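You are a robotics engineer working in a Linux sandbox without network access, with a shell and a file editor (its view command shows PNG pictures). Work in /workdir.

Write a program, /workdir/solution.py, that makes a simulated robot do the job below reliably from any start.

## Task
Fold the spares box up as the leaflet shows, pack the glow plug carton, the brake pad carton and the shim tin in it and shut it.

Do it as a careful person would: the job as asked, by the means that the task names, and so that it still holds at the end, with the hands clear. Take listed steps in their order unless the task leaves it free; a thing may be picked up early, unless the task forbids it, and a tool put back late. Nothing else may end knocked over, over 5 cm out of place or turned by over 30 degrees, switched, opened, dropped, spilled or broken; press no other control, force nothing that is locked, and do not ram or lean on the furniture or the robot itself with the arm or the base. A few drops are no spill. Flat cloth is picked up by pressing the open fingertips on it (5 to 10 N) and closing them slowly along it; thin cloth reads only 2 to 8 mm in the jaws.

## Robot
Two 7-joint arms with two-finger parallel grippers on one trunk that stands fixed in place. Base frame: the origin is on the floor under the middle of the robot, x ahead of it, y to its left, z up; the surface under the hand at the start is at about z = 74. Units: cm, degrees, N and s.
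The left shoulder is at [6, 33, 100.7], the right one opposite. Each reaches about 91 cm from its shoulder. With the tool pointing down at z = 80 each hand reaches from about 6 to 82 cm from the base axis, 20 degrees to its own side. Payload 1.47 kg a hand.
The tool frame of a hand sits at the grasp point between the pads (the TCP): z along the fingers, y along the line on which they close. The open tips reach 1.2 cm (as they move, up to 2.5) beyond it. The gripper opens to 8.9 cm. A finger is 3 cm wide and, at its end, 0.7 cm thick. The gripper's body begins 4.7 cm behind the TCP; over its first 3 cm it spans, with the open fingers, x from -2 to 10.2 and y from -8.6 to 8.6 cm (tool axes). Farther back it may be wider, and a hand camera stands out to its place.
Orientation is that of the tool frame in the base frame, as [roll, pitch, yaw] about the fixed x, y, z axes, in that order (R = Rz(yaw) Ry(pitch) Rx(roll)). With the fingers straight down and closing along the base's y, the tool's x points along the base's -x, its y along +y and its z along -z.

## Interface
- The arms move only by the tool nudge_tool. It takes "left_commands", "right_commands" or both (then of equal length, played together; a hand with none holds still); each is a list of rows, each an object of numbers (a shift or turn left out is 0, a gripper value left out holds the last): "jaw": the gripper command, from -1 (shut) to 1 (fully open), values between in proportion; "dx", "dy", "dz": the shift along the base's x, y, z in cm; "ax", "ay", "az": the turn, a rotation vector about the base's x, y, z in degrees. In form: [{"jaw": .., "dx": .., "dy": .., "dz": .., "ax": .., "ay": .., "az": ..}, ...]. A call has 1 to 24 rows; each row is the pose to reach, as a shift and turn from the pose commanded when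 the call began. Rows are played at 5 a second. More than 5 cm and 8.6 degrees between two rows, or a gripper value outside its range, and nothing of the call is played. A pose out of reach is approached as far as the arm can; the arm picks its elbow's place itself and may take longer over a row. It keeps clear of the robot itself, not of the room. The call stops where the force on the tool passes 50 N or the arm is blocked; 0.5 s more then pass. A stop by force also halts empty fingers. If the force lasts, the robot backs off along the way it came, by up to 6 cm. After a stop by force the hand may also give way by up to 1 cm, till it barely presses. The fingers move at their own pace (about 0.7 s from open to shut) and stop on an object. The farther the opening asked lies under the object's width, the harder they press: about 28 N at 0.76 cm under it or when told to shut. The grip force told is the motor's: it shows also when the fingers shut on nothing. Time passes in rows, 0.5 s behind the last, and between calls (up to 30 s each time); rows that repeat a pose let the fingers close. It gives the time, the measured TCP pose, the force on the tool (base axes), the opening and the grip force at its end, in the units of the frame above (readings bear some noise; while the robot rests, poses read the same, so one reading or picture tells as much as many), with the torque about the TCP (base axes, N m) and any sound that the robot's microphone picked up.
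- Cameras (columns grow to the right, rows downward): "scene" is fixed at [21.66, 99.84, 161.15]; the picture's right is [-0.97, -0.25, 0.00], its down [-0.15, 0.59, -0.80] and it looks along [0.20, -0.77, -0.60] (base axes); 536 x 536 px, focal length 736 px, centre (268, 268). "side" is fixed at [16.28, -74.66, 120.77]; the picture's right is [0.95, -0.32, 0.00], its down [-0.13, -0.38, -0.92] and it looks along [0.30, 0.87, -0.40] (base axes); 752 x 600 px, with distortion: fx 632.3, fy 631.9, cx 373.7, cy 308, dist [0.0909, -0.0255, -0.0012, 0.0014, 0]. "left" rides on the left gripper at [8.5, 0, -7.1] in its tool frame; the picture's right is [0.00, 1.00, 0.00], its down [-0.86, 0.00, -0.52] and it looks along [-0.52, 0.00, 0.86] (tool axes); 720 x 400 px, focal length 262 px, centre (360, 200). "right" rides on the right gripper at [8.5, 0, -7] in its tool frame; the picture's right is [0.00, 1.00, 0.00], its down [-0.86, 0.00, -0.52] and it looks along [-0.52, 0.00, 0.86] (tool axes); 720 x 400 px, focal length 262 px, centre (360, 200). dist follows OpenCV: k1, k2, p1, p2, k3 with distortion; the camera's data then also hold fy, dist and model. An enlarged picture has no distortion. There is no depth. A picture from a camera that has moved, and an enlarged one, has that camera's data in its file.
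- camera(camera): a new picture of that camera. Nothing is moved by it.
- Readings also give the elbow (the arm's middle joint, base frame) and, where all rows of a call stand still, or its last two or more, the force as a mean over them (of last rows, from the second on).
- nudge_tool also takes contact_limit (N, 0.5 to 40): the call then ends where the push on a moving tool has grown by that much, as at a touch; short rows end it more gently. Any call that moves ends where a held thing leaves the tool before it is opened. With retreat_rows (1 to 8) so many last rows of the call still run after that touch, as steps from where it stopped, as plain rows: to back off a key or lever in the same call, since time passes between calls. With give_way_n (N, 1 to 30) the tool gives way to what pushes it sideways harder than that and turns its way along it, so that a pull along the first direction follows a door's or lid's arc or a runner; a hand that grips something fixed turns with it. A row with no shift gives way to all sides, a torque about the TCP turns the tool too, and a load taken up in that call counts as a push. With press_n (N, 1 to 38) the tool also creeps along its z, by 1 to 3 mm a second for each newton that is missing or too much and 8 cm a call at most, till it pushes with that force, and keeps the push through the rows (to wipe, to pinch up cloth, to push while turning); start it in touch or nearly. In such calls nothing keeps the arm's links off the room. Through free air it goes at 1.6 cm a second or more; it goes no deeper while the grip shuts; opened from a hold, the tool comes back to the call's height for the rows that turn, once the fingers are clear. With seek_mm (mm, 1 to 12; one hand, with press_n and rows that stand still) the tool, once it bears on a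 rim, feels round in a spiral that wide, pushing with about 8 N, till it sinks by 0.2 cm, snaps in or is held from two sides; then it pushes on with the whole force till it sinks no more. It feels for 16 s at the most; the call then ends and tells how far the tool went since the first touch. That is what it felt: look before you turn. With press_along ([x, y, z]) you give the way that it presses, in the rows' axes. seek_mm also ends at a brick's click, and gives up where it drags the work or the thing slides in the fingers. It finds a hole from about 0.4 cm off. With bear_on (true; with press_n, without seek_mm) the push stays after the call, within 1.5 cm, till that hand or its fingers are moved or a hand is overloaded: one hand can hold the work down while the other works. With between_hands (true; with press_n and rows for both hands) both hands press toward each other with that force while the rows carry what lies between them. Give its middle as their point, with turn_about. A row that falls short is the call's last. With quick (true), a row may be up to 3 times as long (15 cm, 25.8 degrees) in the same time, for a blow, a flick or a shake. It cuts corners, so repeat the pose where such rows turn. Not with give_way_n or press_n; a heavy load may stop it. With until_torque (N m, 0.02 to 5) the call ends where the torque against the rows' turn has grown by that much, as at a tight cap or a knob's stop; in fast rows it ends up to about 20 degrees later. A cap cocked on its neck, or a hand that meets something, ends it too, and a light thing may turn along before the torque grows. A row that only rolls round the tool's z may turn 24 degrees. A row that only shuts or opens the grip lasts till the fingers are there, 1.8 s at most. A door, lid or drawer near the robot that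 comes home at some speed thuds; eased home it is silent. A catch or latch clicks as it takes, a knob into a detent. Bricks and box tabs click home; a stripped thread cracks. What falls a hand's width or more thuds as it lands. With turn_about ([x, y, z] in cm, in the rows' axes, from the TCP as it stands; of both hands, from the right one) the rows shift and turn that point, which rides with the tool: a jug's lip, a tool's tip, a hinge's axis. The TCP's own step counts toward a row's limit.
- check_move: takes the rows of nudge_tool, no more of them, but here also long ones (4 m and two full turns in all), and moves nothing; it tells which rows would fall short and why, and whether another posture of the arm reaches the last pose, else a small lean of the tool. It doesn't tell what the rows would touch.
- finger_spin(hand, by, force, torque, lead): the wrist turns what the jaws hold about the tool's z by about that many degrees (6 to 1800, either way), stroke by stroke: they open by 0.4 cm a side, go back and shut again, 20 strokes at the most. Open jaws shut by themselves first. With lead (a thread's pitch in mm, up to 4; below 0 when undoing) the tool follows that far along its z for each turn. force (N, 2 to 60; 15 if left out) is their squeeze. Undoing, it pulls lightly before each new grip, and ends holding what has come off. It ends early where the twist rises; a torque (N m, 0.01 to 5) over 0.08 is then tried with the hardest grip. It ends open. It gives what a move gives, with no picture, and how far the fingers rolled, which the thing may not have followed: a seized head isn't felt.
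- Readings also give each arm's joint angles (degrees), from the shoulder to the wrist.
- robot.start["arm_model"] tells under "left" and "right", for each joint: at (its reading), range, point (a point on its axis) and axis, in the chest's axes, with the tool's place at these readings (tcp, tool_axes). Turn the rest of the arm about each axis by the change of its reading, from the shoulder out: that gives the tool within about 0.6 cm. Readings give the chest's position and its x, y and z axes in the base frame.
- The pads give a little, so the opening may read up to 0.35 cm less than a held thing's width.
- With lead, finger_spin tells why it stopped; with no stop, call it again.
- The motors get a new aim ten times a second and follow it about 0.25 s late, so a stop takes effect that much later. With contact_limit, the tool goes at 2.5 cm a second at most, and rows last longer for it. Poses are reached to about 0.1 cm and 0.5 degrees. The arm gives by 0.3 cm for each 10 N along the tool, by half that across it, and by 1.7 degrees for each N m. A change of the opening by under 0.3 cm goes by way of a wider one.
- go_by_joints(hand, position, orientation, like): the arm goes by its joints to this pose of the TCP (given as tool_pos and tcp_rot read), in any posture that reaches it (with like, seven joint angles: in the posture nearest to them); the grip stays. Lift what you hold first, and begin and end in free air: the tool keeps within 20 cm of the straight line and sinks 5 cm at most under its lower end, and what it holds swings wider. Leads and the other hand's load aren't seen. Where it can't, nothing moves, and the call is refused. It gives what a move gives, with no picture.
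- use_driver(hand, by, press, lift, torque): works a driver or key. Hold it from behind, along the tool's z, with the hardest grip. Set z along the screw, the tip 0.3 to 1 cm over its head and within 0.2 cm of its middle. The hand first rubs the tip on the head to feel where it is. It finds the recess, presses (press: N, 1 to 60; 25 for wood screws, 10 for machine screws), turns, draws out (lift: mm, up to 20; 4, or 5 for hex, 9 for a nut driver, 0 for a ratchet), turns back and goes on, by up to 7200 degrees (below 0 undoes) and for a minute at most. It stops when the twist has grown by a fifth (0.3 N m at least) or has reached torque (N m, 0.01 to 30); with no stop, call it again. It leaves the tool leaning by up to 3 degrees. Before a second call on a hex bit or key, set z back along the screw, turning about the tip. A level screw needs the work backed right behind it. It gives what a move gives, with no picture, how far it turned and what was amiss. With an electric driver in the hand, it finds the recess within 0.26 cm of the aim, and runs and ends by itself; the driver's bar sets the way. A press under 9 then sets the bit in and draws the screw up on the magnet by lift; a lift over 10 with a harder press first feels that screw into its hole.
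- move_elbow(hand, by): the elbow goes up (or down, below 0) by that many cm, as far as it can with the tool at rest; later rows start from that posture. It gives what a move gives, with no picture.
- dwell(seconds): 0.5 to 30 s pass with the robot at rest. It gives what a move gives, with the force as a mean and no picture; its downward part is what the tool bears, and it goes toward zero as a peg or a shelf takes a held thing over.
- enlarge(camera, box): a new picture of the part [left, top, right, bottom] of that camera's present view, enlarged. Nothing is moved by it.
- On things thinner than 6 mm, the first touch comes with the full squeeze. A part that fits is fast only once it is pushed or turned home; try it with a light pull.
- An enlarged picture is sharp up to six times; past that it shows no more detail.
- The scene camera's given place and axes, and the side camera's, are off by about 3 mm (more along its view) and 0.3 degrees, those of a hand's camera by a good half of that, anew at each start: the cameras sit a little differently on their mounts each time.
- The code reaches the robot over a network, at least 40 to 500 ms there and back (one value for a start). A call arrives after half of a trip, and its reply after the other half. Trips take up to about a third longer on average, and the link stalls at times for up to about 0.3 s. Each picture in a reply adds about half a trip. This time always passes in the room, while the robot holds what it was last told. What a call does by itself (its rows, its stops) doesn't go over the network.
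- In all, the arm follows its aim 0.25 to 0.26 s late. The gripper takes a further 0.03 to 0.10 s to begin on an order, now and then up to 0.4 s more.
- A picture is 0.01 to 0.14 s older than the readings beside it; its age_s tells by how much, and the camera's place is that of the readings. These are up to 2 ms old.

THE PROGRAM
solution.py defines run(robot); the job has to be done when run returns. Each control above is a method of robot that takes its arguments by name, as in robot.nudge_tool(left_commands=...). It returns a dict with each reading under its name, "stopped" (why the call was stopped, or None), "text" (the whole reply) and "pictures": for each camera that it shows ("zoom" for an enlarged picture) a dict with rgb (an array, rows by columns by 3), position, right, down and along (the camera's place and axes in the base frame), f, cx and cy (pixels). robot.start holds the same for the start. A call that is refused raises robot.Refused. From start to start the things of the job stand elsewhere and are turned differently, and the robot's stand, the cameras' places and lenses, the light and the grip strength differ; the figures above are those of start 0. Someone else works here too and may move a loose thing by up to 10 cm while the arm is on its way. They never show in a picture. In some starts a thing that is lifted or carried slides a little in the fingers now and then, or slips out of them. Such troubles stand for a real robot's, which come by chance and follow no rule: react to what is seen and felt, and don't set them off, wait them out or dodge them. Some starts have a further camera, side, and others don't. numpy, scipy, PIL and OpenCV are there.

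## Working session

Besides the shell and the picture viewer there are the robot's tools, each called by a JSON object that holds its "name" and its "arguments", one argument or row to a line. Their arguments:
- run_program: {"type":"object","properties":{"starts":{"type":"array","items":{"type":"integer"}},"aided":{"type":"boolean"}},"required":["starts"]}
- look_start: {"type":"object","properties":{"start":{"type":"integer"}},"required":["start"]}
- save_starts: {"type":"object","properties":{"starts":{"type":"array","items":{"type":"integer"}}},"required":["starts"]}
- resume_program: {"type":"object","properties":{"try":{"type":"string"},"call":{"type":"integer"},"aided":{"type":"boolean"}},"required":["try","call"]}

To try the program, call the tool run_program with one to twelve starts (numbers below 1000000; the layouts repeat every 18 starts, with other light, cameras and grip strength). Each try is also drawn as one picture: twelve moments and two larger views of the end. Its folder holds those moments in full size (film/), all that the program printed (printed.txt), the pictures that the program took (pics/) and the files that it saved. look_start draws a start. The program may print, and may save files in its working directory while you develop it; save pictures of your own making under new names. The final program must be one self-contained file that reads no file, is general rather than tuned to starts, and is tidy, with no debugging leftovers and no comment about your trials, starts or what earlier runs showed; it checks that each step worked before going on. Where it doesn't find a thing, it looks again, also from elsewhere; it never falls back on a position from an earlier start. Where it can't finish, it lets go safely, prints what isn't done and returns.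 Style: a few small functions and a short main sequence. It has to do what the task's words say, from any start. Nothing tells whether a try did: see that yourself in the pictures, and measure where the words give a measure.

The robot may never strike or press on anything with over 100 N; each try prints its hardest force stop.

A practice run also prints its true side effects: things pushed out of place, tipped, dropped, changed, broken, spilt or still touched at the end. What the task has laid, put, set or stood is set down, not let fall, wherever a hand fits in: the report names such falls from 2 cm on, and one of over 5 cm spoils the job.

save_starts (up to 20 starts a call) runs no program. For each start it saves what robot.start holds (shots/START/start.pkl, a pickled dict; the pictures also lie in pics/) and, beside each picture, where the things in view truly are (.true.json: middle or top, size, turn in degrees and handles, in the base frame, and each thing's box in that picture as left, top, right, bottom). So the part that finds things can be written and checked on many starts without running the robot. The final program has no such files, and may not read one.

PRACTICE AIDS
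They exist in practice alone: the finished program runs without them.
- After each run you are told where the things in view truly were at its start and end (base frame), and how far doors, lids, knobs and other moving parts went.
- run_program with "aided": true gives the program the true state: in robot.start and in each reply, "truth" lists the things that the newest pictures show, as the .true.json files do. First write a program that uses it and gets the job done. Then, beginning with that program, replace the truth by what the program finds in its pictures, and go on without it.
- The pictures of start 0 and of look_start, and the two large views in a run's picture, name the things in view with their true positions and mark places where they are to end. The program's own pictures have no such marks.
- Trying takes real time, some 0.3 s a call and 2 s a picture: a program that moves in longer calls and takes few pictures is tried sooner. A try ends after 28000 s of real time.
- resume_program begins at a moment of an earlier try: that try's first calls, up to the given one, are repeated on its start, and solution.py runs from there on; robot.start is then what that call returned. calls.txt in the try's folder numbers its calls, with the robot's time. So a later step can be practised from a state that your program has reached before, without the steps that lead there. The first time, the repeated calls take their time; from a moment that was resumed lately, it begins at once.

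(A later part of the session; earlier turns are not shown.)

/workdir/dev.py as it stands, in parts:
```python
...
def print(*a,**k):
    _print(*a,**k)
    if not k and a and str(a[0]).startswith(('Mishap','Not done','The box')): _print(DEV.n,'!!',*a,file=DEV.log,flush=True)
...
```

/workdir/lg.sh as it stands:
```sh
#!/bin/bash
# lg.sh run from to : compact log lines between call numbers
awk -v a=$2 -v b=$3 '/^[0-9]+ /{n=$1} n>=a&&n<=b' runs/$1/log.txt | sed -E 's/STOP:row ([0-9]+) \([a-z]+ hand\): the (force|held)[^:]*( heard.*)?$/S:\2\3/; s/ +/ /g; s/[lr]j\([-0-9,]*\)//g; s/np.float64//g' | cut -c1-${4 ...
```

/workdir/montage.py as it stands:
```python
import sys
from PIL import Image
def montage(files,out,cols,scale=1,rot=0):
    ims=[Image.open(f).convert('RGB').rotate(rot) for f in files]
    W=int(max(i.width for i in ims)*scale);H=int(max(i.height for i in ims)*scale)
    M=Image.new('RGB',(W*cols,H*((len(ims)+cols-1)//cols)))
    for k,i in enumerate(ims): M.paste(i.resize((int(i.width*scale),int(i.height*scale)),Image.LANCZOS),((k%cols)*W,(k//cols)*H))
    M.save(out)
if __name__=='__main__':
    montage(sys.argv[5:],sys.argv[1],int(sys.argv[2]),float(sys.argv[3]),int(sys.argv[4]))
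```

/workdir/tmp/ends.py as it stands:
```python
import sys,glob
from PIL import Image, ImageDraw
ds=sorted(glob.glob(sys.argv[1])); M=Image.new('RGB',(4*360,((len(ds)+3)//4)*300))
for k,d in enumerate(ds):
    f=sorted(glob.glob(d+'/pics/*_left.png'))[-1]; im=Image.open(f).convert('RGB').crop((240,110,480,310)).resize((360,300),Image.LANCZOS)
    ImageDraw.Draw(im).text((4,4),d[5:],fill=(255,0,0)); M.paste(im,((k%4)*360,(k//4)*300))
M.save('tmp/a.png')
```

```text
truly, at the start (base frame, cm): spares box middle [56.0, -3.8, 74.1], turned -55.0 degrees; glow plug carton middle [38.5, 7.5, 74.9], turned 39.0 degrees; spares box inside top [56.2, -3.7, 74.3], turned -55.0 degrees; brake pad carton middle [57.1, 17.7, 74.9], turned 5.0 degrees; shim tin middle [63.3, -23.8, 74.9], turned -104.0 degrees; spares box inner wall middle [44.4, -12.1, 74.1], turned to 0.0 degrees (shut 90.0, open 0.0); spares box wall top middle [46.4, -10.7, 74.1], turned to -0.0 degrees (shut 90.0, open 0.0); spares box right front ear middle [53.9, -17.4, 74.1], turned to -0.0 degrees (shut 90.0, open 0.0); spares box front wall middle [48.4, -9.3, 74.1], turned to -0.0 degrees (shut 90.0, open 0.0); spares box left side middle [50.3, 4.2, 74.1], turned to 0.0 degrees (shut 90.0, open 0.0); spares box left back ear middle [57.9, 9.5, 74.1], turned to 0.0 degrees (shut 90.0, open 0.0); spares box left front ear middle [42.6, -1.4, 74.1], turned to -0.0 degrees (shut 90.0, open 0.0); spares box right side middle [61.7, -11.8, 74.1], turned to 0.0 degrees (shut 90.0, open 0.0); spares box left lid wing middle [65.9, 14.0, 74.1], turned to 0.0 degrees (shut 90.0, open 0.0); spares box back wall middle [63.6, 1.6, 74.1], turned to -0.0 degrees (shut 90.0, open 0.0); spares box lid middle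 [70.8, 6.7, 74.1], turned to 0.0 degrees (shut 90.0, open 0.0)
truly, at the end (base frame, cm): spares box middle [46.0, -0.2, 74.1], turned -89.0 degrees; glow plug carton middle [44.3, -4.3, 75.2], turned 1.0 degrees; spares box inside top [46.2, -0.2, 74.3], turned -89.0 degrees; brake pad carton middle [44.3, 3.7, 75.2], turned 1.0 degrees; shim tin middle [49.2, 0.2, 75.2], turned -88.0 degrees; spares box right side middle [46.2, -7.9, 76.3], turned to 89.1 degrees (shut 90.0, open 0.0); spares box right lid wing middle [46.5, -7.5, 76.8], turned to 87.3 degrees (shut 90.0, open 0.0); spares box left side middle [45.9, 7.5, 76.3], turned to 89.1 degrees (shut 90.0, open 0.0); spares box left lid wing middle [46.2, 7.1, 76.8], turned to 87.3 degrees (shut 90.0, open 0.0); spares box right front ear middle [39.3, -5.3, 76.3], turned to 89.5 degrees (shut 90.0, open 0.0); spares box left front ear middle [39.1, 4.6, 76.3], turned to 89.5 degrees (shut 90.0, open 0.0)
truly, parts that move: spares box inner wall turns from 90 (shut) to 0 (open) degrees: 0 at the start, 0 to 107.3 on the way, 91.1 at the end; spares box wall top turns from 90 (shut) to 0 (open) degrees: -0 at the start, -0 to 89.3 on the way, 89.2 at the end; spares box right front ear turns from 90 (shut) to 0 (open) degrees: -0 at the start, -26.3 to 161.6 on the way, 89.5 at the end; spares box front wall turns from 90 (shut) to 0 (open) degrees: -0 at the start, -0.2 to 90.7 on the way, 89.4 at the end; spares box left side turns from 90 (shut) to 0 (open) degrees: 0 at the start, 0 to 145.5 on the way, 89.1 at the end; spares box left back ear turns from 90 (shut) to 0 (open) degrees: 0 at the start, -26.6 to 162.7 on the way, 90.6 at the end; spares box left front ear turns from 90 (shut) to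 0 (open) degrees: -0 at the start, -26.6 to 162.2 on the way, 89.5 at the end; spares box right side turns from 90 (shut) to 0 (open) degrees: 0 at the start, 0 to 145.4 on the way, 89.1 at the end
The box is packed and shut.

start 500003: the program ran to its end; ended at 761 s after 371 calls; force stops 0; side effects: none; picture: runs/080_start500003/film.png
truly, at the start (base frame, cm): spares box middle [53.9, -4.4, 74.1], turned -43.0 degrees; glow plug carton middle [39.6, 10.8, 74.9], turned 172.0 degrees; spares box inside top [54.0, -4.2, 74.3], turned -43.0 degrees; brake pad carton middle [45.8, 17.5, 74.9], turned 50.0 degrees; shim tin middle [79.5, -11.9, 74.9], turned 71.0 degrees; spares box left lid wing middle [60.0, 15.1, 74.1], turned to 0.0 degrees (shut 90.0, open 0.0); spares box left back ear middle [53.1, 9.1, 74.1], turned to 0.0 degrees (shut 90.0, open 0.0); spares box inner wall middle [44.2, -14.8, 74.1], turned to 0.0 degrees (shut 90.0, open 0.0); spares box wall top middle [45.8, -13.0, 74.1], turned to -0.0 degrees (shut 90.0, open 0.0); spares box front wall middle [47.5, -11.2, 74.1], turned to -0.0 degrees (shut 90.0, open 0.0); spares box left front ear middle [40.2, -4.6, 74.1], turned to -0.0 degrees (shut 90.0, open 0.0); spares box right front ear middle [54.6, -18.0, 74.1], turned to -0.0 degrees (shut 90.0, open 0.0); spares box left side middle [46.7, 2.3, 74.1], turned to 0.0 degrees (shut 90.0, open 0.0); spares box lid middle [66.3, 8.9, 74.1], turned to 0.0 degrees (shut 90.0, open 0.0); spares box right side middle [61.1, -11.1, 74.1], turned to 0.0 degrees (shut 90.0, open 0.0); spares box back wall middle [60.3, 2.5, 74.1], turned to -0.0 degrees (shut 90.0, open 0.0)
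truly, at the end (base frame, cm): spares box middle [46.1, 0.1, 74.1], turned -88.0 degrees; glow plug carton middle [44.4, -3.8, 75.2], turned -179.0 degrees; spares box inside top [46.3, 0.1, 74.3], turned -88.0 degrees; brake pad carton middle [44.5, 4.0, 75.2], turned 1.0 degrees; shim tin middle [49.8, 0.5, 75.2], turned 149.0 degrees; spares box left side middle [45.9, 7.8, 76.3], turned to 89.2 degrees (shut 90.0, open 0.0); spares box right side middle [46.3, -7.6, 76.3], turned to 89.2 degrees (shut 90.0, open 0.0); spares box left lid wing middle [46.2, 7.4, 76.8], turned to 87.3 degrees (shut 90.0, open 0.0); spares box right lid wing middle [46.6, -7.2, 76.8], turned to 87.3 degrees (shut 90.0, open 0.0); spares box right front ear middle [39.4, -5.1, 76.3], turned to 89.5 degrees (shut 90.0, open 0.0); spares box left front ear middle [39.2, 4.8, 76.3], turned to 89.5 degrees (shut 90.0, open 0.0)
truly, parts that move: spares box left lid wing turns from 90 (shut) to 0 (open) degrees: 0 at the start, 0 to 95.6 on the way, 87.3 at the end; spares box left back ear turns from 90 (shut) to 0 (open) degrees: 0 at the start, -23.4 to 165.3 on the way, 89.5 at the end; spares box inner wall turns from 90 (shut) to 0 (open) degrees: 0 at the start, 0 to 109.6 on the way, 90.2 at the end; spares box wall top turns from 90 (shut) to 0 (open) degrees: -0 at the start, -0 to 92.9 on the way, 89.6 at the end; spares box front wall turns from 90 (shut) to 0 (open) degrees: -0 at the start, -0.2 to 90.8 on the way, 89.3 at the end; spares box left front ear turns from 90 (shut) to 0 (open) degrees: -0 at the start, -23.4 to 162.4 on the way, 89.5 at the end; spares box right front ear turns from 90 (shut) to 0 (open) degrees: -0 at the start, -27.9 to 160.8 on the way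, 89.5 at the end; spares box left side turns from 90 (shut) to 0 (open) degrees: 0 at the start, 0 to 144.3 on the way, 89.2 at the end
The box is packed and shut.

start 777777: the program ran to its end; ended at 595 s after 277 calls; force stops 0; side effects: none; picture: runs/080_start777777/film.png
truly, at the start (base frame, cm): spares box middle [42.2, -8.3, 74.1], turned -88.0 degrees; glow plug carton middle [28.6, 8.2, 74.9], turned -116.0 degrees; spares box inside top [42.4, -8.3, 74.3], turned -88.0 degrees; brake pad carton middle [39.1, 10.6, 74.9], turned -67.0 degrees; shim tin middle [38.6, -27.0, 74.9], turned 32.0 degrees; spares box left side middle [41.8, 1.5, 74.1], turned to 0.0 degrees (shut 90.0, open 0.0); spares box left back ear middle [51.1, 1.9, 74.1], turned to 0.0 degrees (shut 90.0, open 0.0); spares box right side middle [42.7, -18.1, 74.1], turned to 0.0 degrees (shut 90.0, open 0.0); spares box right front ear middle [33.1, -18.5, 74.1], turned to -0.0 degrees (shut 90.0, open 0.0); spares box left front ear middle [32.3, 1.1, 74.1], turned to -0.0 degrees (shut 90.0, open 0.0); spares box right back ear middle [51.9, -17.7, 74.1], turned to 0.0 degrees (shut 90.0, open 0.0); spares box left lid wing middle [60.2, 1.3, 74.1], turned to 0.0 degrees (shut 90.0, open 0.0); spares box front wall middle [32.9, -8.7, 74.1], turned to -0.0 degrees (shut 90.0, open 0.0); spares box wall top middle [30.4, -8.8, 74.1], turned to -0.0 degrees (shut 90.0, open 0.0); spares box back wall middle [51.5, -7.9, 74.1], turned to -0.0 degrees (shut 90.0, open 0.0); spares box inner wall middle [28.0, -8.9, 74.1], turned to 0.0 degrees (shut 90.0, open 0.0)
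truly, at the end (base frame, cm): spares box middle [46.1, 0.4, 74.1], turned -90.0 degrees; glow plug carton middle [44.2, -3.7, 75.2], turned 180.0 degrees; spares box inside top [46.3, 0.4, 74.3], turned -90.0 degrees; brake pad carton middle [44.6, 3.8, 75.2], turned 0.0 degrees; shim tin middle [49.9, 0.1, 75.2], turned 46.0 degrees; sealed bearing middle [51.5, -47.0, 74.4], turned -90.0 degrees; sealed bearing middle [51.5, -53.0, 74.4], turned -90.0 degrees; sealed bearing middle [57.5, -47.0, 74.4], turned -90.0 degrees; sealed bearing middle [57.5, -53.0, 74.4], turned -90.0 degrees; input shaft middle [66.0, -45.5, 78.3], turned -90.0 degrees; geared output shaft middle [66.0, -52.5, 77.3], turned -90.0 degrees; spares box left side middle [46.1, 8.0, 76.3], turned to 89.1 degrees (shut 90.0, open 0.0); spares box left lid wing middle [46.3, 7.6, 76.8], turned to 87.3 degrees (shut 90.0, open 0.0); spares box right side middle [46.1, -7.3, 76.3], turned to 89.1 degrees (shut 90.0, open 0.0); spares box right lid wing middle [46.4, -6.9, 76.8], turned to 87.3 degrees (shut 90.0, open 0.0); spares box left front ear middle [39.3, 5.3, 76.3], turned to 89.5 degrees (shut 90.0, open 0.0)
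truly, parts that move: spares box left side turns from 90 (shut) to 0 (open) degrees: 0 at the start, 0 to 144.4 on the way, 89.1 at the end; spares box left back ear turns from 90 (shut) to 0 (open) degrees: 0 at the start, -23.5 to 161.8 on the way, 89.6 at the end; spares box right side turns from 90 (shut) to 0 (open) degrees: 0 at the start, 0 to 142.4 on the way, 89.1 at the end; spares box right front ear turns from 90 (shut) to 0 (open) degrees: -0 at the start, -18.1 to 164.3 on the way, 89.5 at the end; spares box left front ear turns from 90 (shut) to 0 (open) degrees: -0 at the start, -23.5 to 162.5 on the way, 89.5 at the end; spares box right back ear turns from 90 (shut) to 0 (open) degrees: 0 at the start, -18.1 to 161.6 on the way, 89.6 at the end; spares box left lid wing turns from 90 (shut) to 0 (open) degrees: 0 at the start, -0.8 to 96.4 on the way, 87.3 at the end; spares box front wall turns from 90 (shut) to 0 (open) degrees: -0 at the start, -0.2 to 90.7 on the way, 89.3 at the end
The box is packed and shut.
```

```bash
cd /workdir; cmp solution.py tmp/solution_079.py && cmp solution.py runs/080_start1182/solution.py && echo same; python3 tmp/ends.py 'runs/080_*'; for d in runs/079_* runs/080_*; do echo "$d: $(tr '\n' '|' < $d/printed.txt) $(wc -l < $d/calls.txt)"; done; head -5 runs/080_start500003/calls.txt
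```

```text
same
runs/079_start1170: The box is packed and shut.| 277
runs/079_start1171: Mishap: a place is out of reach|The box is packed and shut.| 300
runs/079_start1172: The box is packed and shut.| 278
runs/079_start1173: The box is packed and shut.| 280
runs/079_start1174: The box is packed and shut.| 284
runs/079_start1175: The box is packed and shut.| 299
runs/079_start1176: The box is packed and shut.| 278
runs/079_start1177: The box is packed and shut.| 277
runs/079_start1178: The box is packed and shut.| 280
runs/079_start1179: The box is packed and shut.| 279
runs/079_start1180: The box is packed and shut.| 280
runs/079_start1181: The box is packed and shut.| 308
runs/080_start1182: The box is packed and shut.| 282
runs/080_start1183: The box is packed and shut.| 320
runs/080_start1184: The box is packed and shut.| 282
runs/080_start1185: The box is packed and shut.| 280
runs/080_start1186: The box is packed and shut.| 285
runs/080_start1187: The box is packed and shut.| 300
runs/080_start20000: The box is packed and shut.| 278
runs/080_start20005: The box is packed and shut.| 277
runs/080_start271828: The box is packed and shut.| 282
runs/080_start31415: The box is packed and shut.| 286
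runs/080_start500003: The box is packed and shut.| 371
runs/080_start777777: The box is packed and shut.| 277
1 3.5 s go_by_joints
2 6.6 s go_by_joints
3 15.3 s nudge_tool
4 15.4 s camera
5 15.6 s camera
```

View /workdir/tmp/a.png

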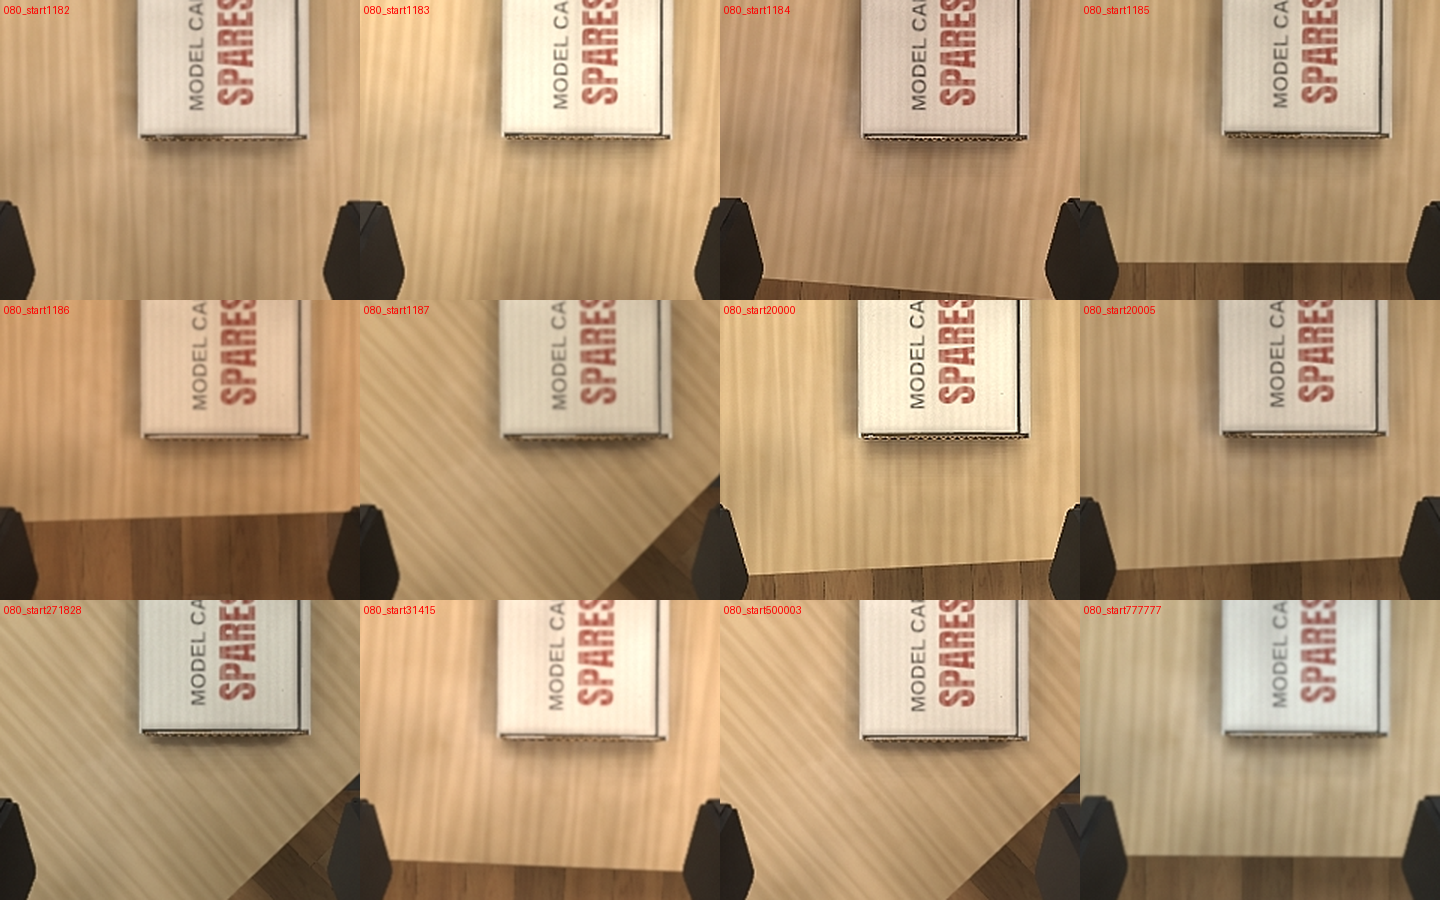

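View /workdir/runs/080_start500003/film.png

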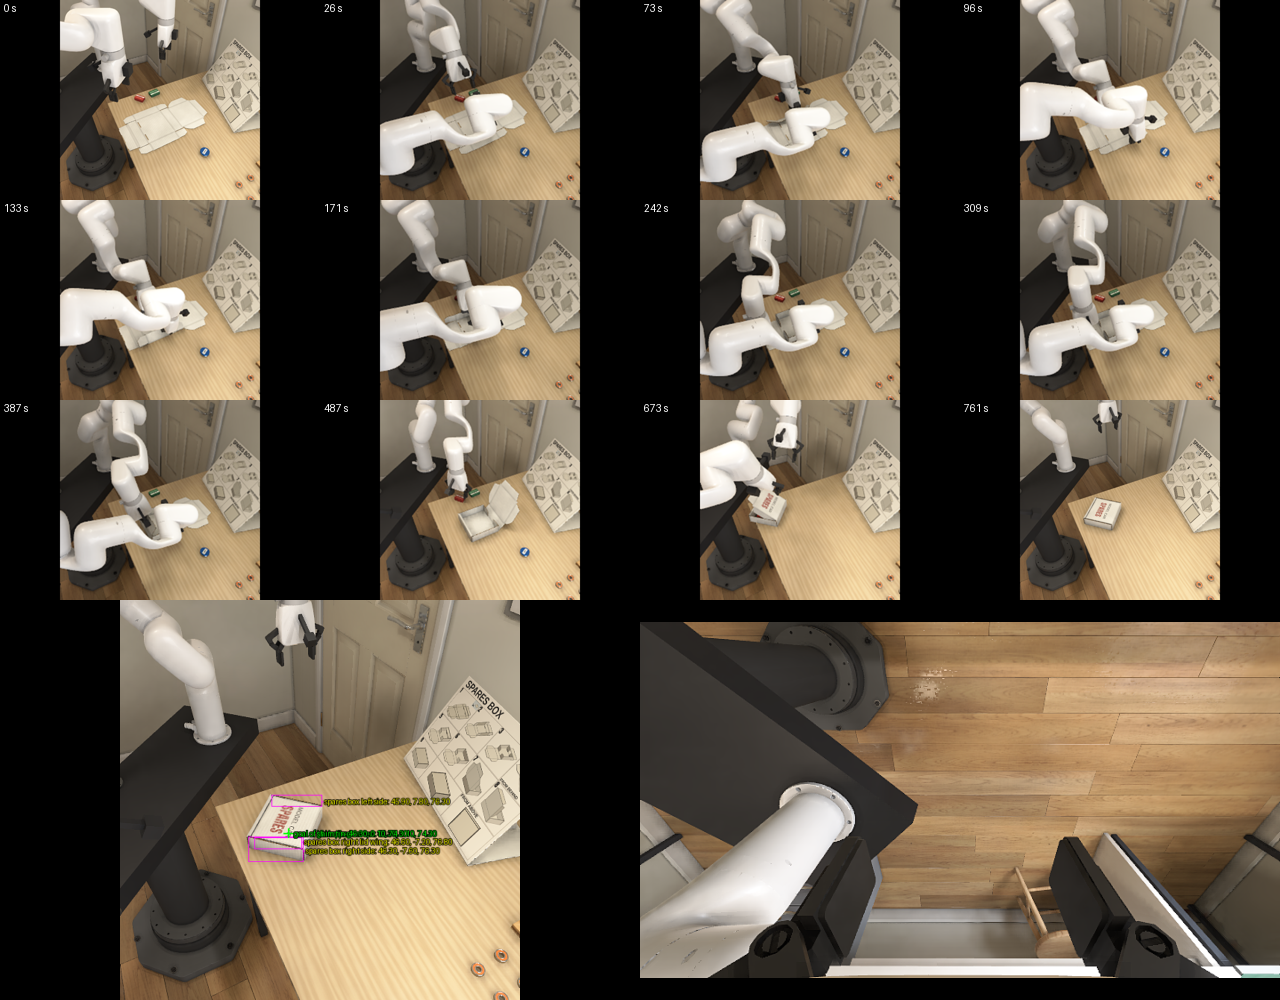

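```bash
cd /workdir; for s in 080_start500003 080_start1183 080_start1185 079_start1175 079_start1181; do echo "$s"; awk '{c=($4=="nudge_tool")?"n":($4=="camera")?"C":($4=="dwell")?"W":"J"; printf "%s",c; if($1%50==0) printf "|%d@%d|",$1,$2}END{print ""}' runs/$s/calls.txt; done; ls runs/080_start500003/pics | grep png | tr '\n' ' '; echo; ls runs/080_start1183/pics | grep png | tr '\n' ' '
```

```text
080_start500003
JJnCCnCCnCCnnnnnCCnnnnnnnnnnnnWnnCCnnCCnnnnnCCnnnn|50@100|nnnnnnnnnnWnnCCnnnWnnnnWnnCCnnCCnnnnnCCnnnWnnnnnWn|100@210|nCCnnnnnnnnCCnnnnnnnnnnCCnnnnnnnnnnCCnnnnnnnnnCCnn|150@297|nnnnnnnCCnnnnnnnnCCnCCnnnnnCCnnnnnnnnnnCCnnnnWnnnn|200@391|WnnnnnnnnnnnnnnnnnnCCnCCnnnnnnnWnnnnnnCCnnCnnnnnnn|250@499|nCCnnCnnnnnnnnCCnnnCnnnnnnnCCnnnCnnnnnnnnnCCnnnnnn|300@607|nCCnnnnnnnnnnCCnnnnCCnnnnJnJnCCnnnnnnnnnnCCnnnnnnn|350@714|nnnCCnnnnCCnnnnnCCnnn
080_start1183
JJnCCnCCnCCnnnnnCCnnnnnnnnnnnnWnnCCnnCCnnnnnCCnnnn|50@101|nnnnnnnnCCnnnnnnnnnnnCCnnnnnnnnnnnCCnnnnnnnnnnnnnn|100@204|nWnnCCnnnWnnnnWnnCCnnCCnnnnnCCnnnWnnnnWnnCCnnnnnnn|150@313|nnnCCnnnnWnnnnWnnnnnnnnnnnnnnnnnnCCnCCnnnnnnnWnnnn|200@435|nnCCnnCnnnnnnnnCCnnCnnnnnnnnCCnnCnnnnnnnnCCnnnnnnn|250@541|CCnnnnnnnnnnCCnnnnCCnnnnJnJnCCnnnnnnnnnnCCnnnnnnnn|300@649|nnCCnnnnCCnnnnnCCnnn
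080_start1185
JJnCCnCCnCCnnnnnCCnnnnnnnnnnnnnWnnCCnnCCnnnnnCCnnn|50@103|nnnnnnnnnnWnnCCnnnWnnnnWnnCCnnCCnnnnnCCnnnWnnnnWnn|100@219|CCnnnnnnnnnnCCnnnnWnnnnWnnnnnnnnnnnnnnnnnnnCCnCCnn|150@327|nnnnnWnnnnnnCCnnCnnnnnnnnCCnnCnnnnnnnnCCnnCnnnnnnn|200@437|nCCnnnnnnnCCnnnnnnnnnnCCnnnnCCnnnnJnJnCCnnnnnnnnnn|250@550|CCnnnnnnnnnnCCnnnnCCnnnnnCCnnn
079_start1175
JJnCCnCCnnnnnnCCnCCnnnnnCCnnnnnnnnnCCnnnnnnnnnnnnn|50@108|WnnCCnnCCnnnnnCCnnnnnnnnnnnnnWnnCCnnnWnnnnWnnCCnnC|100@227|CnnnnnCCnnnWnnnnWnnCCnnnnnnnnnCCnnnnWnnnnWnnnnnnnn|150@349|nnnnnnnnnnnnCCnCCnnnnnnnWnnnnnnCCnnCnnnnnnnnCCnnCn|200@455|nnnnnnnCCnnCnnnnnnnnCCnnnnnnnCCnnnnnnnnnnCCnnnnCCn|250@572|nnnJnJnCCnnnnnnnnnnCCnnnnnnnnnnCCnnnnCCnnnnnCCnnn
079_start1181
JJnCCnCCnnnnnnCCnCCnnnnnCCnnnnnnnnnnnnWnnCCnnCCnnn|50@107|nnCCnnnnnnnnnnnnnWnnCCnnnWnnnnWnnCCnnCCnnnnnCCnnnW|100@214|nnnnWnnCCnnnnnnnnCCnCCnnnnnCCnnnnnnnnnnnCCnnnnWnnn|150@311|nWnnnnnnnnnnnnnnnnnnCCnCCnnnnnnnWnnnnnnCCnnnCnnnnn|200@424|nnnCCnnCnnnnnnnnCCnnCnnnnnnnnCCnnnnnnnCCnnnnnnnnnn|250@539|CCnnnnCCnnnnJnJnCCnnnnnnnnnnCCnnnnnnnnnnCCnnnnCCnn|300@648|nnnCCnnn
000_left.png 000_right.png 000_scene.png 000_side.png 006_left.png 007_right.png 009_left.png 011_right.png 014_left.png 015_right.png 022_left.png 023_right.png 045_left.png 046_right.png 049_left.png 050_right.png 058_left.png 059_right.png 082_left.png 083_right.png 099_left.png 100_right.png 103_left.png 104_right.png 111_left.png 112_right.png 128_left.png 129_right.png 139_left.png 140_right.png 152_left.png 153_right.png 166_left.png 167_right.png 178_left.png 179_right.png 190_left.png 191_right.png 201_left.png 202_right.png 204_left.png 205_right.png 211_left.png 212_right.png 224_left.png 225_right.png 258_left.png 259_right.png 261_left.png 262_right.png 278_left.png 279_right.png 282_left.png 292_left.png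 293_right.png 297_left.png 306_left.png 307_right.png 312_right.png 320_left.png 321_right.png 326_right.png 336_left.png 337_right.png 346_left.png 347_right.png 359_left.png 360_right.png 365_left.png 366_right.png 376_left.png 377_right.png 388_left.png 389_right.png 401_left.png 402_right.png 407_left.png 408_right.png 415_left.png 416_right.png 
000_left.png 000_right.png 000_scene.png 000_side.png 006_left.png 007_right.png 009_left.png 011_right.png 014_left.png 015_right.png 022_left.png 023_right.png 045_left.png 046_right.png 049_left.png 050_right.png 058_left.png 059_right.png 076_left.png 077_right.png 092_left.png 093_right.png 108_left.png 109_right.png 132_left.png 133_right.png 148_left.png 149_right.png 152_left.png 153_right.png 159_left.png 160_right.png 174_left.png 175_right.png 187_left.png 188_right.png 221_left.png 222_right.png 224_left.png 225_right.png 242_left.png 243_right.png 246_left.png 256_left.png 257_right.png 260_left.png 270_left.png 271_right.png 274_right.png 284_left.png 285_right.png 294_left.png 295_right.png 307_left.png 308_right.png 313_left.png 314_right.png 324_left.png 325_right.png 336_left.png 337_right.png 349_left.png 350_right.png 356_left.png 357_right.png 363_left.png 364_right.png 
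```

```bash
cd /workdir; P=runs/080_start500003/pics; Q=runs/080_start1183/pics; python3 montage.py tmp/b.png 3 0.7 0 $P/128_left.png $P/139_left.png $P/178_left.png $P/190_left.png $P/204_left.png $P/224_left.png $Q/076_left.png $Q/077_right.png $Q/109_right.png; cat dev.py | head -120
```

```text
# ======== development wrapper ========
import sys, pickle, time, traceback
np.set_printoptions(precision=2, suppress=True, linewidth=200)
SHORT={'left side':'LS','right side':'RS','left front ear':'LF','right front ear':'RF','left back ear':'LB','right back ear':'RB','front wall':'FW','wall top':'WT','inner wall':'IW','back wall':'BW','lid':'LID','left lid wing':'LW','right lid wing':'RW','lid flap':'FL'}
MINE={'left side':'LS','right side':'RS','left front ear':'LF','right front ear':'RF','left back ear':'LB','right back ear':'RB','front':'FW','top':'WT','inner':'IW','back':'BW','lid':'LID','left wing':'LW','right wing':'RW','flap':'FL'}
class DEV: T={}; last={}; box=None; n=0; looks=0; log=open('log.txt','w'); lastbox=None; pics=[]; t=0
def L(*a,show=False):
    print(*a,file=DEV.log,flush=True)
    if show: print(*a)
def where():
    f=sys._getframe(2); names=[]
    while f:
        if f.f_code.co_name not in ('play','move','nudge','jaw','press','lift_off','travel','call','wait','both','_call','_play','<lambda>','<listcomp>','attempt','_look','survey'): names.append(f'{f.f_code.co_name}:{f.f_lineno}')
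        f=f.f_back
    return names[0]
def truth_note(r):
    for t in r.get('truth',[]): DEV.T[t['name']]=t
    now={v:DEV.T['spares box '+k]['now'] for k,v in SHORT.items() if 'spares box '+k in DEV.T}
    ch={k:v for k,v in now.items() if abs(v-DEV.last.get(k,0))>1.4}; DEV.last.update(ch)
    s=' '.join(f'{k}={v:.0f}' for k,v in ch.items())
    b=DEV.T.get('spares box')
    if b:
        k=(b['centre'][0],b['centre'][1],b['yaw']+90,b['tilt'])
        if DEV.lastbox is None or np.abs(np.subtract(k,DEV.lastbox)*[1,1,.15,.15]).max()>0.19: s+=f' box{k}'; DEV.lastbox=k
    return s
class Spy:
    def __init__(s,robot): s.r=robot; s.start=robot.start; s.Refused=robot.Refused; truth_note(robot.start)
    def __getattr__(s,name):
        def f(**k):
            DEV.n+=1; r=getattr(s.r,name)(**k); DEV.t=r.get('time_s',DEV.t)
            if name=='camera':
                for t in r.get('truth',[]): DEV.T[t['name']]=t
            return r
        return f
_play=Arms.play
def play_(s,ways,step=4.0,*a,**k):
    gap=99; far=0
    for row in s.rows(ways,step):
        P={**s.pose,**dict(zip(ways,row))}
        gap=min(gap,room_between(*map(balls,P.values()))); far=max(far,*[stretch(h,P[h]) for h in ways])
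    DEV.warn=(f' GAP{gap:.1f}' if gap<0.5 else '')+(f' FAR{far:.0f}' if far>69 else '')
    return _play(s,ways,step,*a,**k)
Arms.play=play_
_call=Arms.call
def call_(s,name,**k):
    w=where() if False else None
    _call(s,name,**k); r=s.reading; B=DEV.box; out=[]
    f=sys._getframe(1)
    while f.f_code.co_name in ('play','play_','move','nudge','jaw','press','lift_off','travel','wait','both','survey'): f=f.f_back
    for h in HANDS:
        F=B.local(s.force(h)+B.point((0,0,0)))
        if h+'_commands' in k or (np.linalg.norm(F)>2.5 and F[2]<25):
            p,R=s.measured(h); t=B.local(p+R[:,2]*tip_length(s.width(h)))
            out.append(f'{h[0]}({t[0]:.1f},{t[1]:.1f},{t[2]:.1f})'+(f'F({F[0]:.0f},{F[1]:.0f},{F[2]:.0f})' if np.linalg.norm(F)>2 else '')+(f'w{s.width(h):.2f}' if abs(s.width(h)-s.pose[h][6])>0.15 else ''))
        elif F[2]>=25 and (np.linalg.norm(F)>38 or getattr(DEV,'hold',0)): out.append(f'H({F[0]:.0f},{F[1]:.0f},{F[2]:.0f})')
    extra=[l[:150] for l in r['text'].split('\n') if 'heard' in l or 'short by' in l or 'blocked' in l]
    st=r['stopped'] or ''
    for h in HANDS:
        q=r[h+'_joint angles']
        if h+'_commands' in k and (abs(q[0])>140 or q[1]<0): extra.append(f'{h[0]}j({q[0]:.0f},{q[1]:.0f})')
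    if 'short by' in r['text'] or name=='go_by_joints': extra.append(str([np.round(r[h+'_joint angles']).astype(int).tolist() for h in HANDS]))
    L(DEV.n,f'{f.f_code.co_name}',*out,truth_note(r),getattr(DEV,'warn',''),('STOP:'+st[11:75]) if st else '',*extra); DEV.warn=''
Arms.call=call_
_view=Box.view
def view_(s,camera,picture=None):
    picture=picture or s.arms.robot.camera(camera=camera)['pictures'][camera]
    v=_view(s,camera,picture); v.rec=(camera,picture,[x for h in HANDS if h!=camera for x in s.arms.spheres(h)]); DEV.pics.append(v.rec); return v
Box.view=view_
def compare(s,names):
    b=DEV.T.get('spares box'); S=s.state
    now={v:DEV.T['spares box '+k]['now'] for k,v in SHORT.items() if 'spares box '+k in DEV.T}
    e=f"err({S['x']-b['centre'][0]:.2f},{S['y']-b['centre'][1]:.2f},{S['turn']-b['yaw']-90:.1f})" if b else f"at({S['x']:.1f},{S['y']:.1f},{S['turn']:.0f})"
    return e+' '+' '.join(f"{MINE[k]}={S[k]:.0f}"+(f"/{now[MINE[k]]:.0f}" if MINE[k] in now else '') for k in names)
_look=Box.look
def look_(s,cameras=HANDS,*folds):
    before=dict(s.state); DEV.pics=[]; t0=time.process_time(); DEV.looks+=1
    try: return _look(s,cameras,*folds)
    finally:
        pickle.dump(dict(pics=DEV.pics,before=before,after=s.state,folds=folds,fix=s.fix,grey=s.grey,truth=dict(DEV.T)),open(f'look{DEV.looks:02d}.pkl','wb'))
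        L(DEV.n,f'LOOK{DEV.looks}',compare(s,[k for c in folds for k in c[0]]),'agree',[round(float(agreement([v],s.state)),2) for v in s.views],f'{time.process_time()-t0:.1f}s')
Box.look=look_
_init=Box.__init__
def init_(s,arms): _init(s,arms); DEV.box=s
Box.__init__=init_
def spy(name,after):
    g=globals()[name]
    def f(*a,**k):
        r=g(*a,**k); after(r,*a); return r
    globals()[name]=f
def item_err(name,p):
    t=DEV.T.get(name)
    return f"{name[:4]}"+(f" err({p[0]-t['centre'][0]:.2f},{p[1]-t['centre'][1]:.2f},{nearest(p[2]-t['yaw'],0,180):.0f})" if t else f'{p}')
spy('find_blank',lambda r,a,b:L(DEV.n,'BLANK',compare(b,[]),f"z{b.state['z']:.2f}",b.fix['left'],b.fix['right']))
spy('roomier_shift',lambda r,b:L('  shift',r))
spy('track_spares',lambda r,b:L('  spares',*[item_err(n,p) for n,p in b.spares.items()]))
spy('spot_spare',lambda r,V,n,p,w:w<20 and (L('  spot',r is not None and item_err(n,r)),pickle.dump(dict(pics=[v.rec for v in V],fix=DEV.box.fix,grey=DEV.box.grey,name=n,near=p,truth=dict(DEV.T)),open(f'spot{DEV.n:03d}.pkl','wb'))))
spy('plan_grasp',lambda r,*a:L('  plan',*[round(float(x),1) if not isinstance(x,str) else x for x in r]))
def mark(name):
    g=globals()[name]
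    def f(*a,**k):
        pickle.dump(dict(state=DEV.box.state,fix=DEV.box.fix,grey=DEV.box.grey,spares=DEV.box.spares,pose=DEV.box.arms.pose,unsure=DEV.box.arms.unsure,holder=DEV.box.holder,locked=DEV.box.folded_at),open(f'mark{DEV.n:03d}_{name}.pkl','wb'))
        L(f'== {name} {[x for x in a if isinstance(x,(str,int,float))]} call {DEV.n} t={DEV.t}'); return g(*a,**k)
    globals()[name]=f
for _n in ('drag','hold_down','raise_side','fold_ears','lock_front','raise_back','pack','pack_spare','slide_box','crease_wings','lower_lid','crease_flap','tuck_flap','push_back','press_lid'): mark(_n)
STEPS=tuple((n,globals()[f.__name__],x) for n,f,x in STEPS)
_print=print
def print(*a,**k):
    _print(*a,**k)
    if not k and a and str(a[0]).startswith(('Mishap','Not done','The box')): _print(DEV.n,'!!',*a,file=DEV.log,flush=True)
def restore(robot,d,pose=True):
    arms=Arms(robot); box=Box(arms); box.state=d['state']; box.fix={k:np.array(v) for k,v in d['fix'].items()}
    box.grey={k:np.array(v,np.float32) for k,v in d['grey'].items()}; box.spares={k:np.array(v) for k,v in d['spares'].items()}
    if pose: arms.pose={k:np.array(v) for k,v in d['pose'].items()}; arms.unsure=set(d['unsure'])
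    else:
        for h in HANDS: arms.pose[h][3]=nearest(arms.pose[h][3],135*SIDE[h]+box.state['turn'])
    box.holder=d['holder']; box.folded_at=(dict(box.state) if d['locked'] is True else d['locked'] or None); return arms,box
_run=run
def run(robot):
    t0=time.time()
```

View /workdir/tmp/b.png

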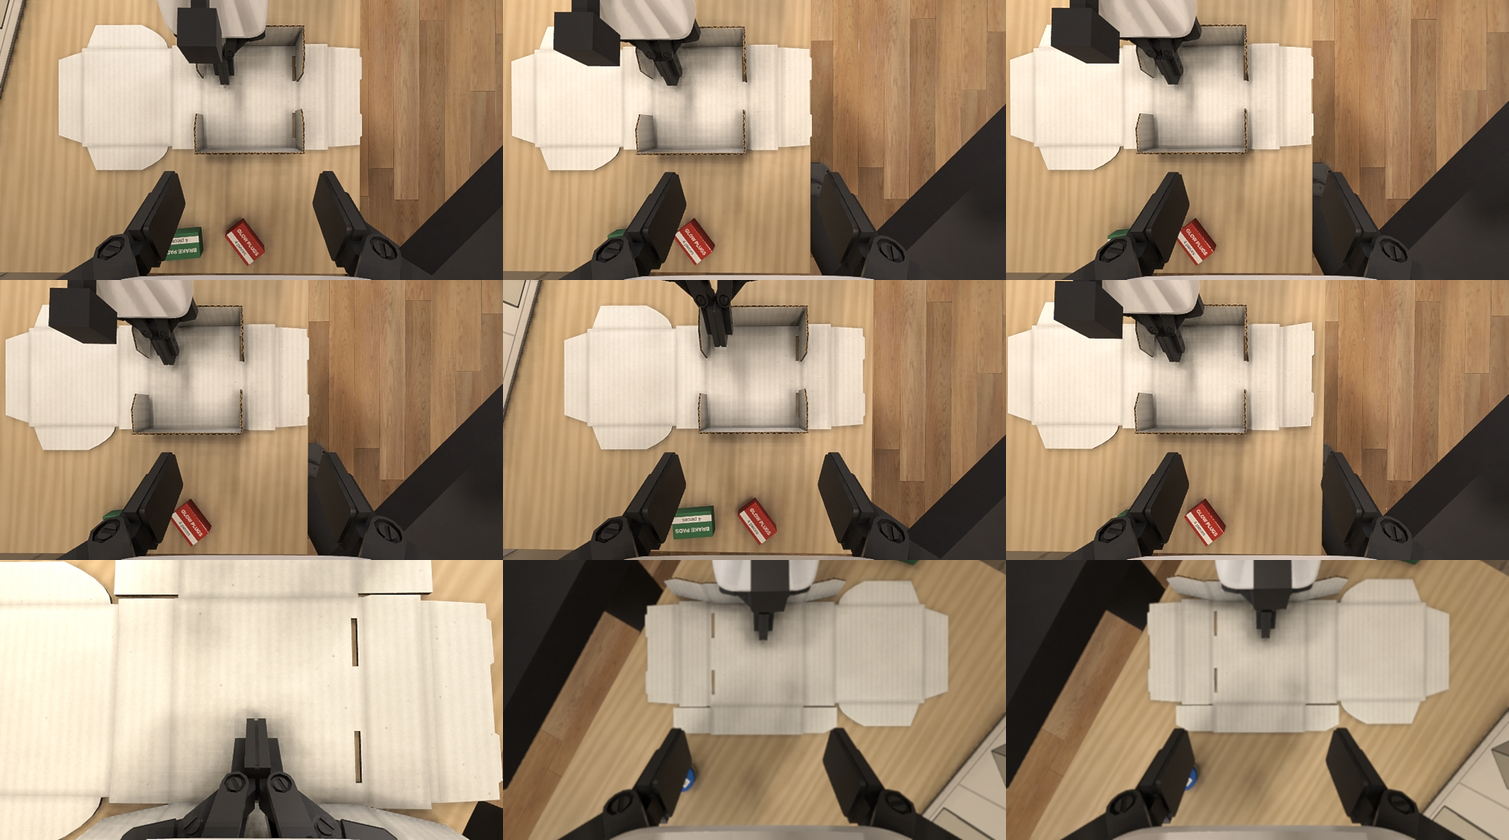

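```bash
cd /workdir; cat > tmp/lifts.py <<'E'
import glob,re
tot={'side':[0,0],'front':[0,0]}; shown=0
for f in sorted(glob.glob('runs/07[0-8]_*/log.txt')+glob.glob('runs/06[5-9]_*/log.txt')):
    L=open(f).read().split('\n'); i=0; kind=None; res=[]
    while i<len(L):
        if L[i].startswith('== raise_side'): kind='side'
        if L[i].startswith('== lock_front'): kind='front'
        if ' lift_edge ' in L[i]:
            j=i
            while j<len(L) and ' lift_edge ' in L[j]: j+=1
            blk=L[i:j]
            ok=any(re.search(r'(LS|RS|IW)=(\d+)',l) and int(re.search(r'(LS|RS|IW)=(\d+)',l).group(2))>12 for l in blk)
            tot[kind][ok]+=1; res.append((kind[0],int(ok)))
            if not ok and kind=='side' and shown<5:
                shown+=1; print(f); print('\n'.join(x[:130] for x in blk))
            i=j
        else: i+=1
    if any(not o for _,o in res): print('  MISS',f,res)
print(tot)
E
python3 tmp/lifts.py; echo; ./lg.sh 078_start1130 13 30 130; ./lg.sh 078_start1115 102 140 130
```

```text
  MISS runs/065_start1046/log.txt [('s', 1), ('s', 1), ('f', 0), ('f', 1)]
runs/065_start1050/log.txt
47 lift_edge l(1.9,13.3,2.5)w0.00   
48 lift_edge l(1.9,13.2,0.8)   
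49 lift_edge l(2.0,13.0,-0.1)   STOP:row 6 (left hand): the force on the tool changed by as much as w
50 lift_edge l(2.1,13.1,-0.1)F(-3,-1,4)   
51 lift_edge l(2.0,12.5,-0.1)F(1,11,3)   
52 lift_edge l(2.0,12.5,-0.1)F(-2,15,4)   
53 lift_edge l(2.1,12.4,-0.1)F(-1,15,3)   
54 lift_edge l(2.1,12.4,-0.1)F(-1,16,4)   
55 lift_edge l(2.1,10.2,2.9)   
56 lift_edge l(2.0,13.5,3.5)   
  MISS runs/065_start1050/log.txt [('s', 1), ('s', 0), ('s', 1), ('f', 1)]
runs/065_start1054/log.txt
47 lift_edge r(2.1,-13.3,2.5)w0.00   
48 lift_edge r(2.1,-13.2,0.8)   
49 lift_edge r(1.8,-13.2,-0.1)   STOP:row 6 (right hand): the force on the tool changed by as much as 
50 lift_edge r(1.9,-13.2,-0.1)F(-1,-2,3)   
51 lift_edge r(1.9,-12.4,-0.1)F(-0,-5,4)   
52 lift_edge r(1.9,-12.4,-0.1)F(3,-11,2)   
53 lift_edge r(1.9,-12.3,-0.1)F(-0,-15,3)   
54 lift_edge r(1.9,-12.3,-0.1)F(1,-17,2)   
55 lift_edge r(1.9,-9.7,2.8)   
56 lift_edge r(1.8,-13.3,3.5)   
  MISS runs/065_start1054/log.txt [('s', 1), ('s', 0), ('s', 1), ('f', 1)]
  MISS runs/076_start1115/log.txt [('s', 1), ('s', 1), ('f', 0), ('f', 0), ('f', 0), ('f', 0), ('f', 0), ('f', 0), ('f', 0), ('f', 0), ('f', 0), ('f', 1)]
  MISS runs/078_start1115/log.txt [('s', 1), ('s', 1), ('f', 0), ('f', 0), ('f', 1)]
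  MISS runs/078_start1127/log.txt [('s', 1), ('s', 1), ('f', 0), ('f', 1)]
  MISS runs/078_start1151/log.txt [('s', 1), ('s', 1), ('f', 0), ('f', 1)]
  MISS runs/078_start1169/log.txt [('s', 1), ('s', 1), ('f', 0), ('f', 1)]
{'side': [2, 80], 'front': [15, 40]}

13 hold_down r(1.1,-2.7,1.1) S:force
14 hold_down r(1.2,-2.6,1.0)F(-5,-3,16) 
15 hold_down r(1.1,-2.7,1.0)F(-6,-3,32) 
16 hold_down r(1.1,-2.7,1.0)F(-1,2,31) 
18 LOOK2 err(-0.00,-0.01,-0.3) agree [1.0, 1.02] 0.2s
19 lift_edge l(2.0,13.2,2.5)w0.02 
20 lift_edge l(2.0,13.2,0.7) 
21 lift_edge l(2.1,13.2,-0.0) S:force
22 lift_edge l(2.1,13.2,-0.0)F(1,-0,3) 
23 lift_edge l(2.0,12.6,-0.0)F(-1,9,8) 
24 lift_edge l(2.0,12.5,-0.0)F(-3,18,18) 
25 lift_edge l(2.0,11.3,2.7)F(-2,15,6) LS=40 
26 lift_edge l(2.0,13.6,3.4) LS=15 
27 raise_side l(1.9,13.4,3.5) 
28 overfold_side l(2.1,5.5,2.1)F(-1,5,9) LS=139 LF=-9 LB=-9 
29 overfold_side l(2.1,5.3,1.9)F(-0,6,13) LS=144 LF=-20 LB=-20 
30 overfold_side l(2.1,5.2,1.8)F(-1,6,11) LS=146 LF=-27 LB=-27 
102 LOOK10 err(0.08,-0.08,-0.0) LB=85/88 LF=90/90 LS=85/86 agree [0.97, 0.96] 0.3s
== lock_front ['left'] call 102 t=208.6
103 lift_edge l(-17.5,0.0,2.5)w0.00 
104 lift_edge l(-17.4,0.0,0.7) 
105 lift_edge l(-17.5,-0.1,-0.5) S:force
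106 lift_edge l(-17.4,-0.1,-0.5) 
107 lift_edge l(-17.1,-0.1,-0.5)F(-7,-1,2) 
108 lift_edge l(-17.1,-0.1,-0.5)F(-9,-2,0) 
109 lift_edge l(-13.6,-0.1,3.2) 
110 lift_edge l(-18.2,0.0,4.0) 
111 lock_front l(-7.8,9.4,15.4)w8.85 
113 LOOK11 err(0.13,-0.07,-0.0) FW=-0/0 WT=3/-0 IW=-2/-0 agree [0.96, 0.98] 0.3s
114 lift_edge l(-17.6,0.1,2.5)w0.02 
115 lift_edge l(-17.6,-0.0,0.9) 
116 lift_edge l(-17.5,-0.0,-0.5)F(-2,1,2) 
117 lift_edge l(-17.5,-0.0,2.8) 
== drag ['right'] call 117 t=235.3
118 drag r(3.0,-2.5,1.0)F(4,-0,14) box(53.7, -4.7, 46.0, 0) 
119 drag r(5.2,-2.6,1.0)F(-1,0,8) box(55.0, -3.4, 47.0, 0) 
120 drag r(5.1,-2.4,4.1) 
121 lock_front l(-8.0,9.5,15.5)w8.89 
123 LOOK12 err(0.06,-0.04,-0.5) FW=0/0 WT=-2/-0 IW=1/-0 agree [0.99, 0.99] 0.3s
== hold_down ['right', 3.4] call 123 t=242.1
124 hold_down l(0.0,9.6,15.5) r(3.4,-2.6,7.0) 
126 LOOK13 err(0.05,-0.03,-0.5) agree [1.02, 1.0] 0.2s
 spares glow err(0.04,-0.01,-0) brak err(0.20,0.19,-0) shim err(0.49,0.07,85)
127 hold_down r(3.4,-2.6,2.4) 
128 hold_down r(3.4,-2.6,1.1) S:force
129 hold_down r(3.5,-2.7,1.0)F(-5,1,14) box(55.1, -3.2, 47.0, 0) 
130 hold_down r(3.5,-2.7,1.0)F(-8,1,31) 
131 hold_down r(3.5,-2.7,1.0)F(1,1,30) 
133 LOOK14 err(0.12,-0.10,-0.5) agree [0.98, 0.94] 0.2s
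134 lift_edge l(-17.4,0.0,2.5)w0.01 
135 lift_edge l(-17.5,-0.1,0.7) 
136 lift_edge l(-17.5,0.1,-0.0) S:force
137 lift_edge l(-17.5,-0.0,-0.0)F(1,2,3) 
138 lift_edge l(-16.9,-0.0,-0.0)F(-3,-1,1) 
139 lift_edge l(-16.8,-0.0,-0.0)F(-7,-1,1) 
140 lift_edge l(-16.8,-0.0,-0.0)F(-9,-1,0) 
```

```bash
cd /workdir; cat > tmp/lifts2.py <<'E'
import glob,re,collections
C=collections.Counter()
for f in sorted(glob.glob('runs/07[0-8]_*/log.txt')+glob.glob('runs/06[0-9]_*/log.txt')):
    L=open(f).read().split('\n'); i=0; kind=None
    while i<len(L):
        if L[i].startswith('== raise_side'): kind='side'
        if L[i].startswith('== lock_front'): kind='front'
        if ' lift_edge ' in L[i]:
            j=i
            while j<len(L) and ' lift_edge ' in L[j]: j+=1
            blk=L[i:j]
            ok=any(int(m.group(2))>12 for l in blk for m in re.finditer(r'(LS|RS|IW)=(\d+)',l))
            t=[l for l in blk if 'STOP' in l]
            if t: C[(kind,float(re.search(r'[lr]\([^,]*,[^,]*,([^)]*)\)',t[0]).group(1))+0.0,ok)]+=1
            else: C[(kind,-9.0,ok)]+=1
            i=j
        else: i+=1
for k in sorted(C,key=str): print(k,C[k])
E
python3 tmp/lifts2.py; grep -h BLANK runs/078*/log.txt | grep -o "z7[0-9.]*" | sort | uniq -c
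```

```text
('front', -0.1, False) 1
('front', -0.1, True) 45
('front', -0.2, True) 1
('front', -0.5, False) 1
('front', -0.5, True) 3
('front', -9.0, False) 22
('front', -9.0, True) 11
('front', 0.0, True) 16
('side', -0.1, False) 3
('side', -0.1, True) 106
('side', -0.2, False) 1
('side', -0.2, True) 1
('side', -9.0, True) 4
('side', 0.0, False) 3
('side', 0.0, True) 41
      1 z73.99
      2 z74.02
      1 z74.04
      1 z74.05
      2 z74.06
      3 z74.07
      2 z74.12
```

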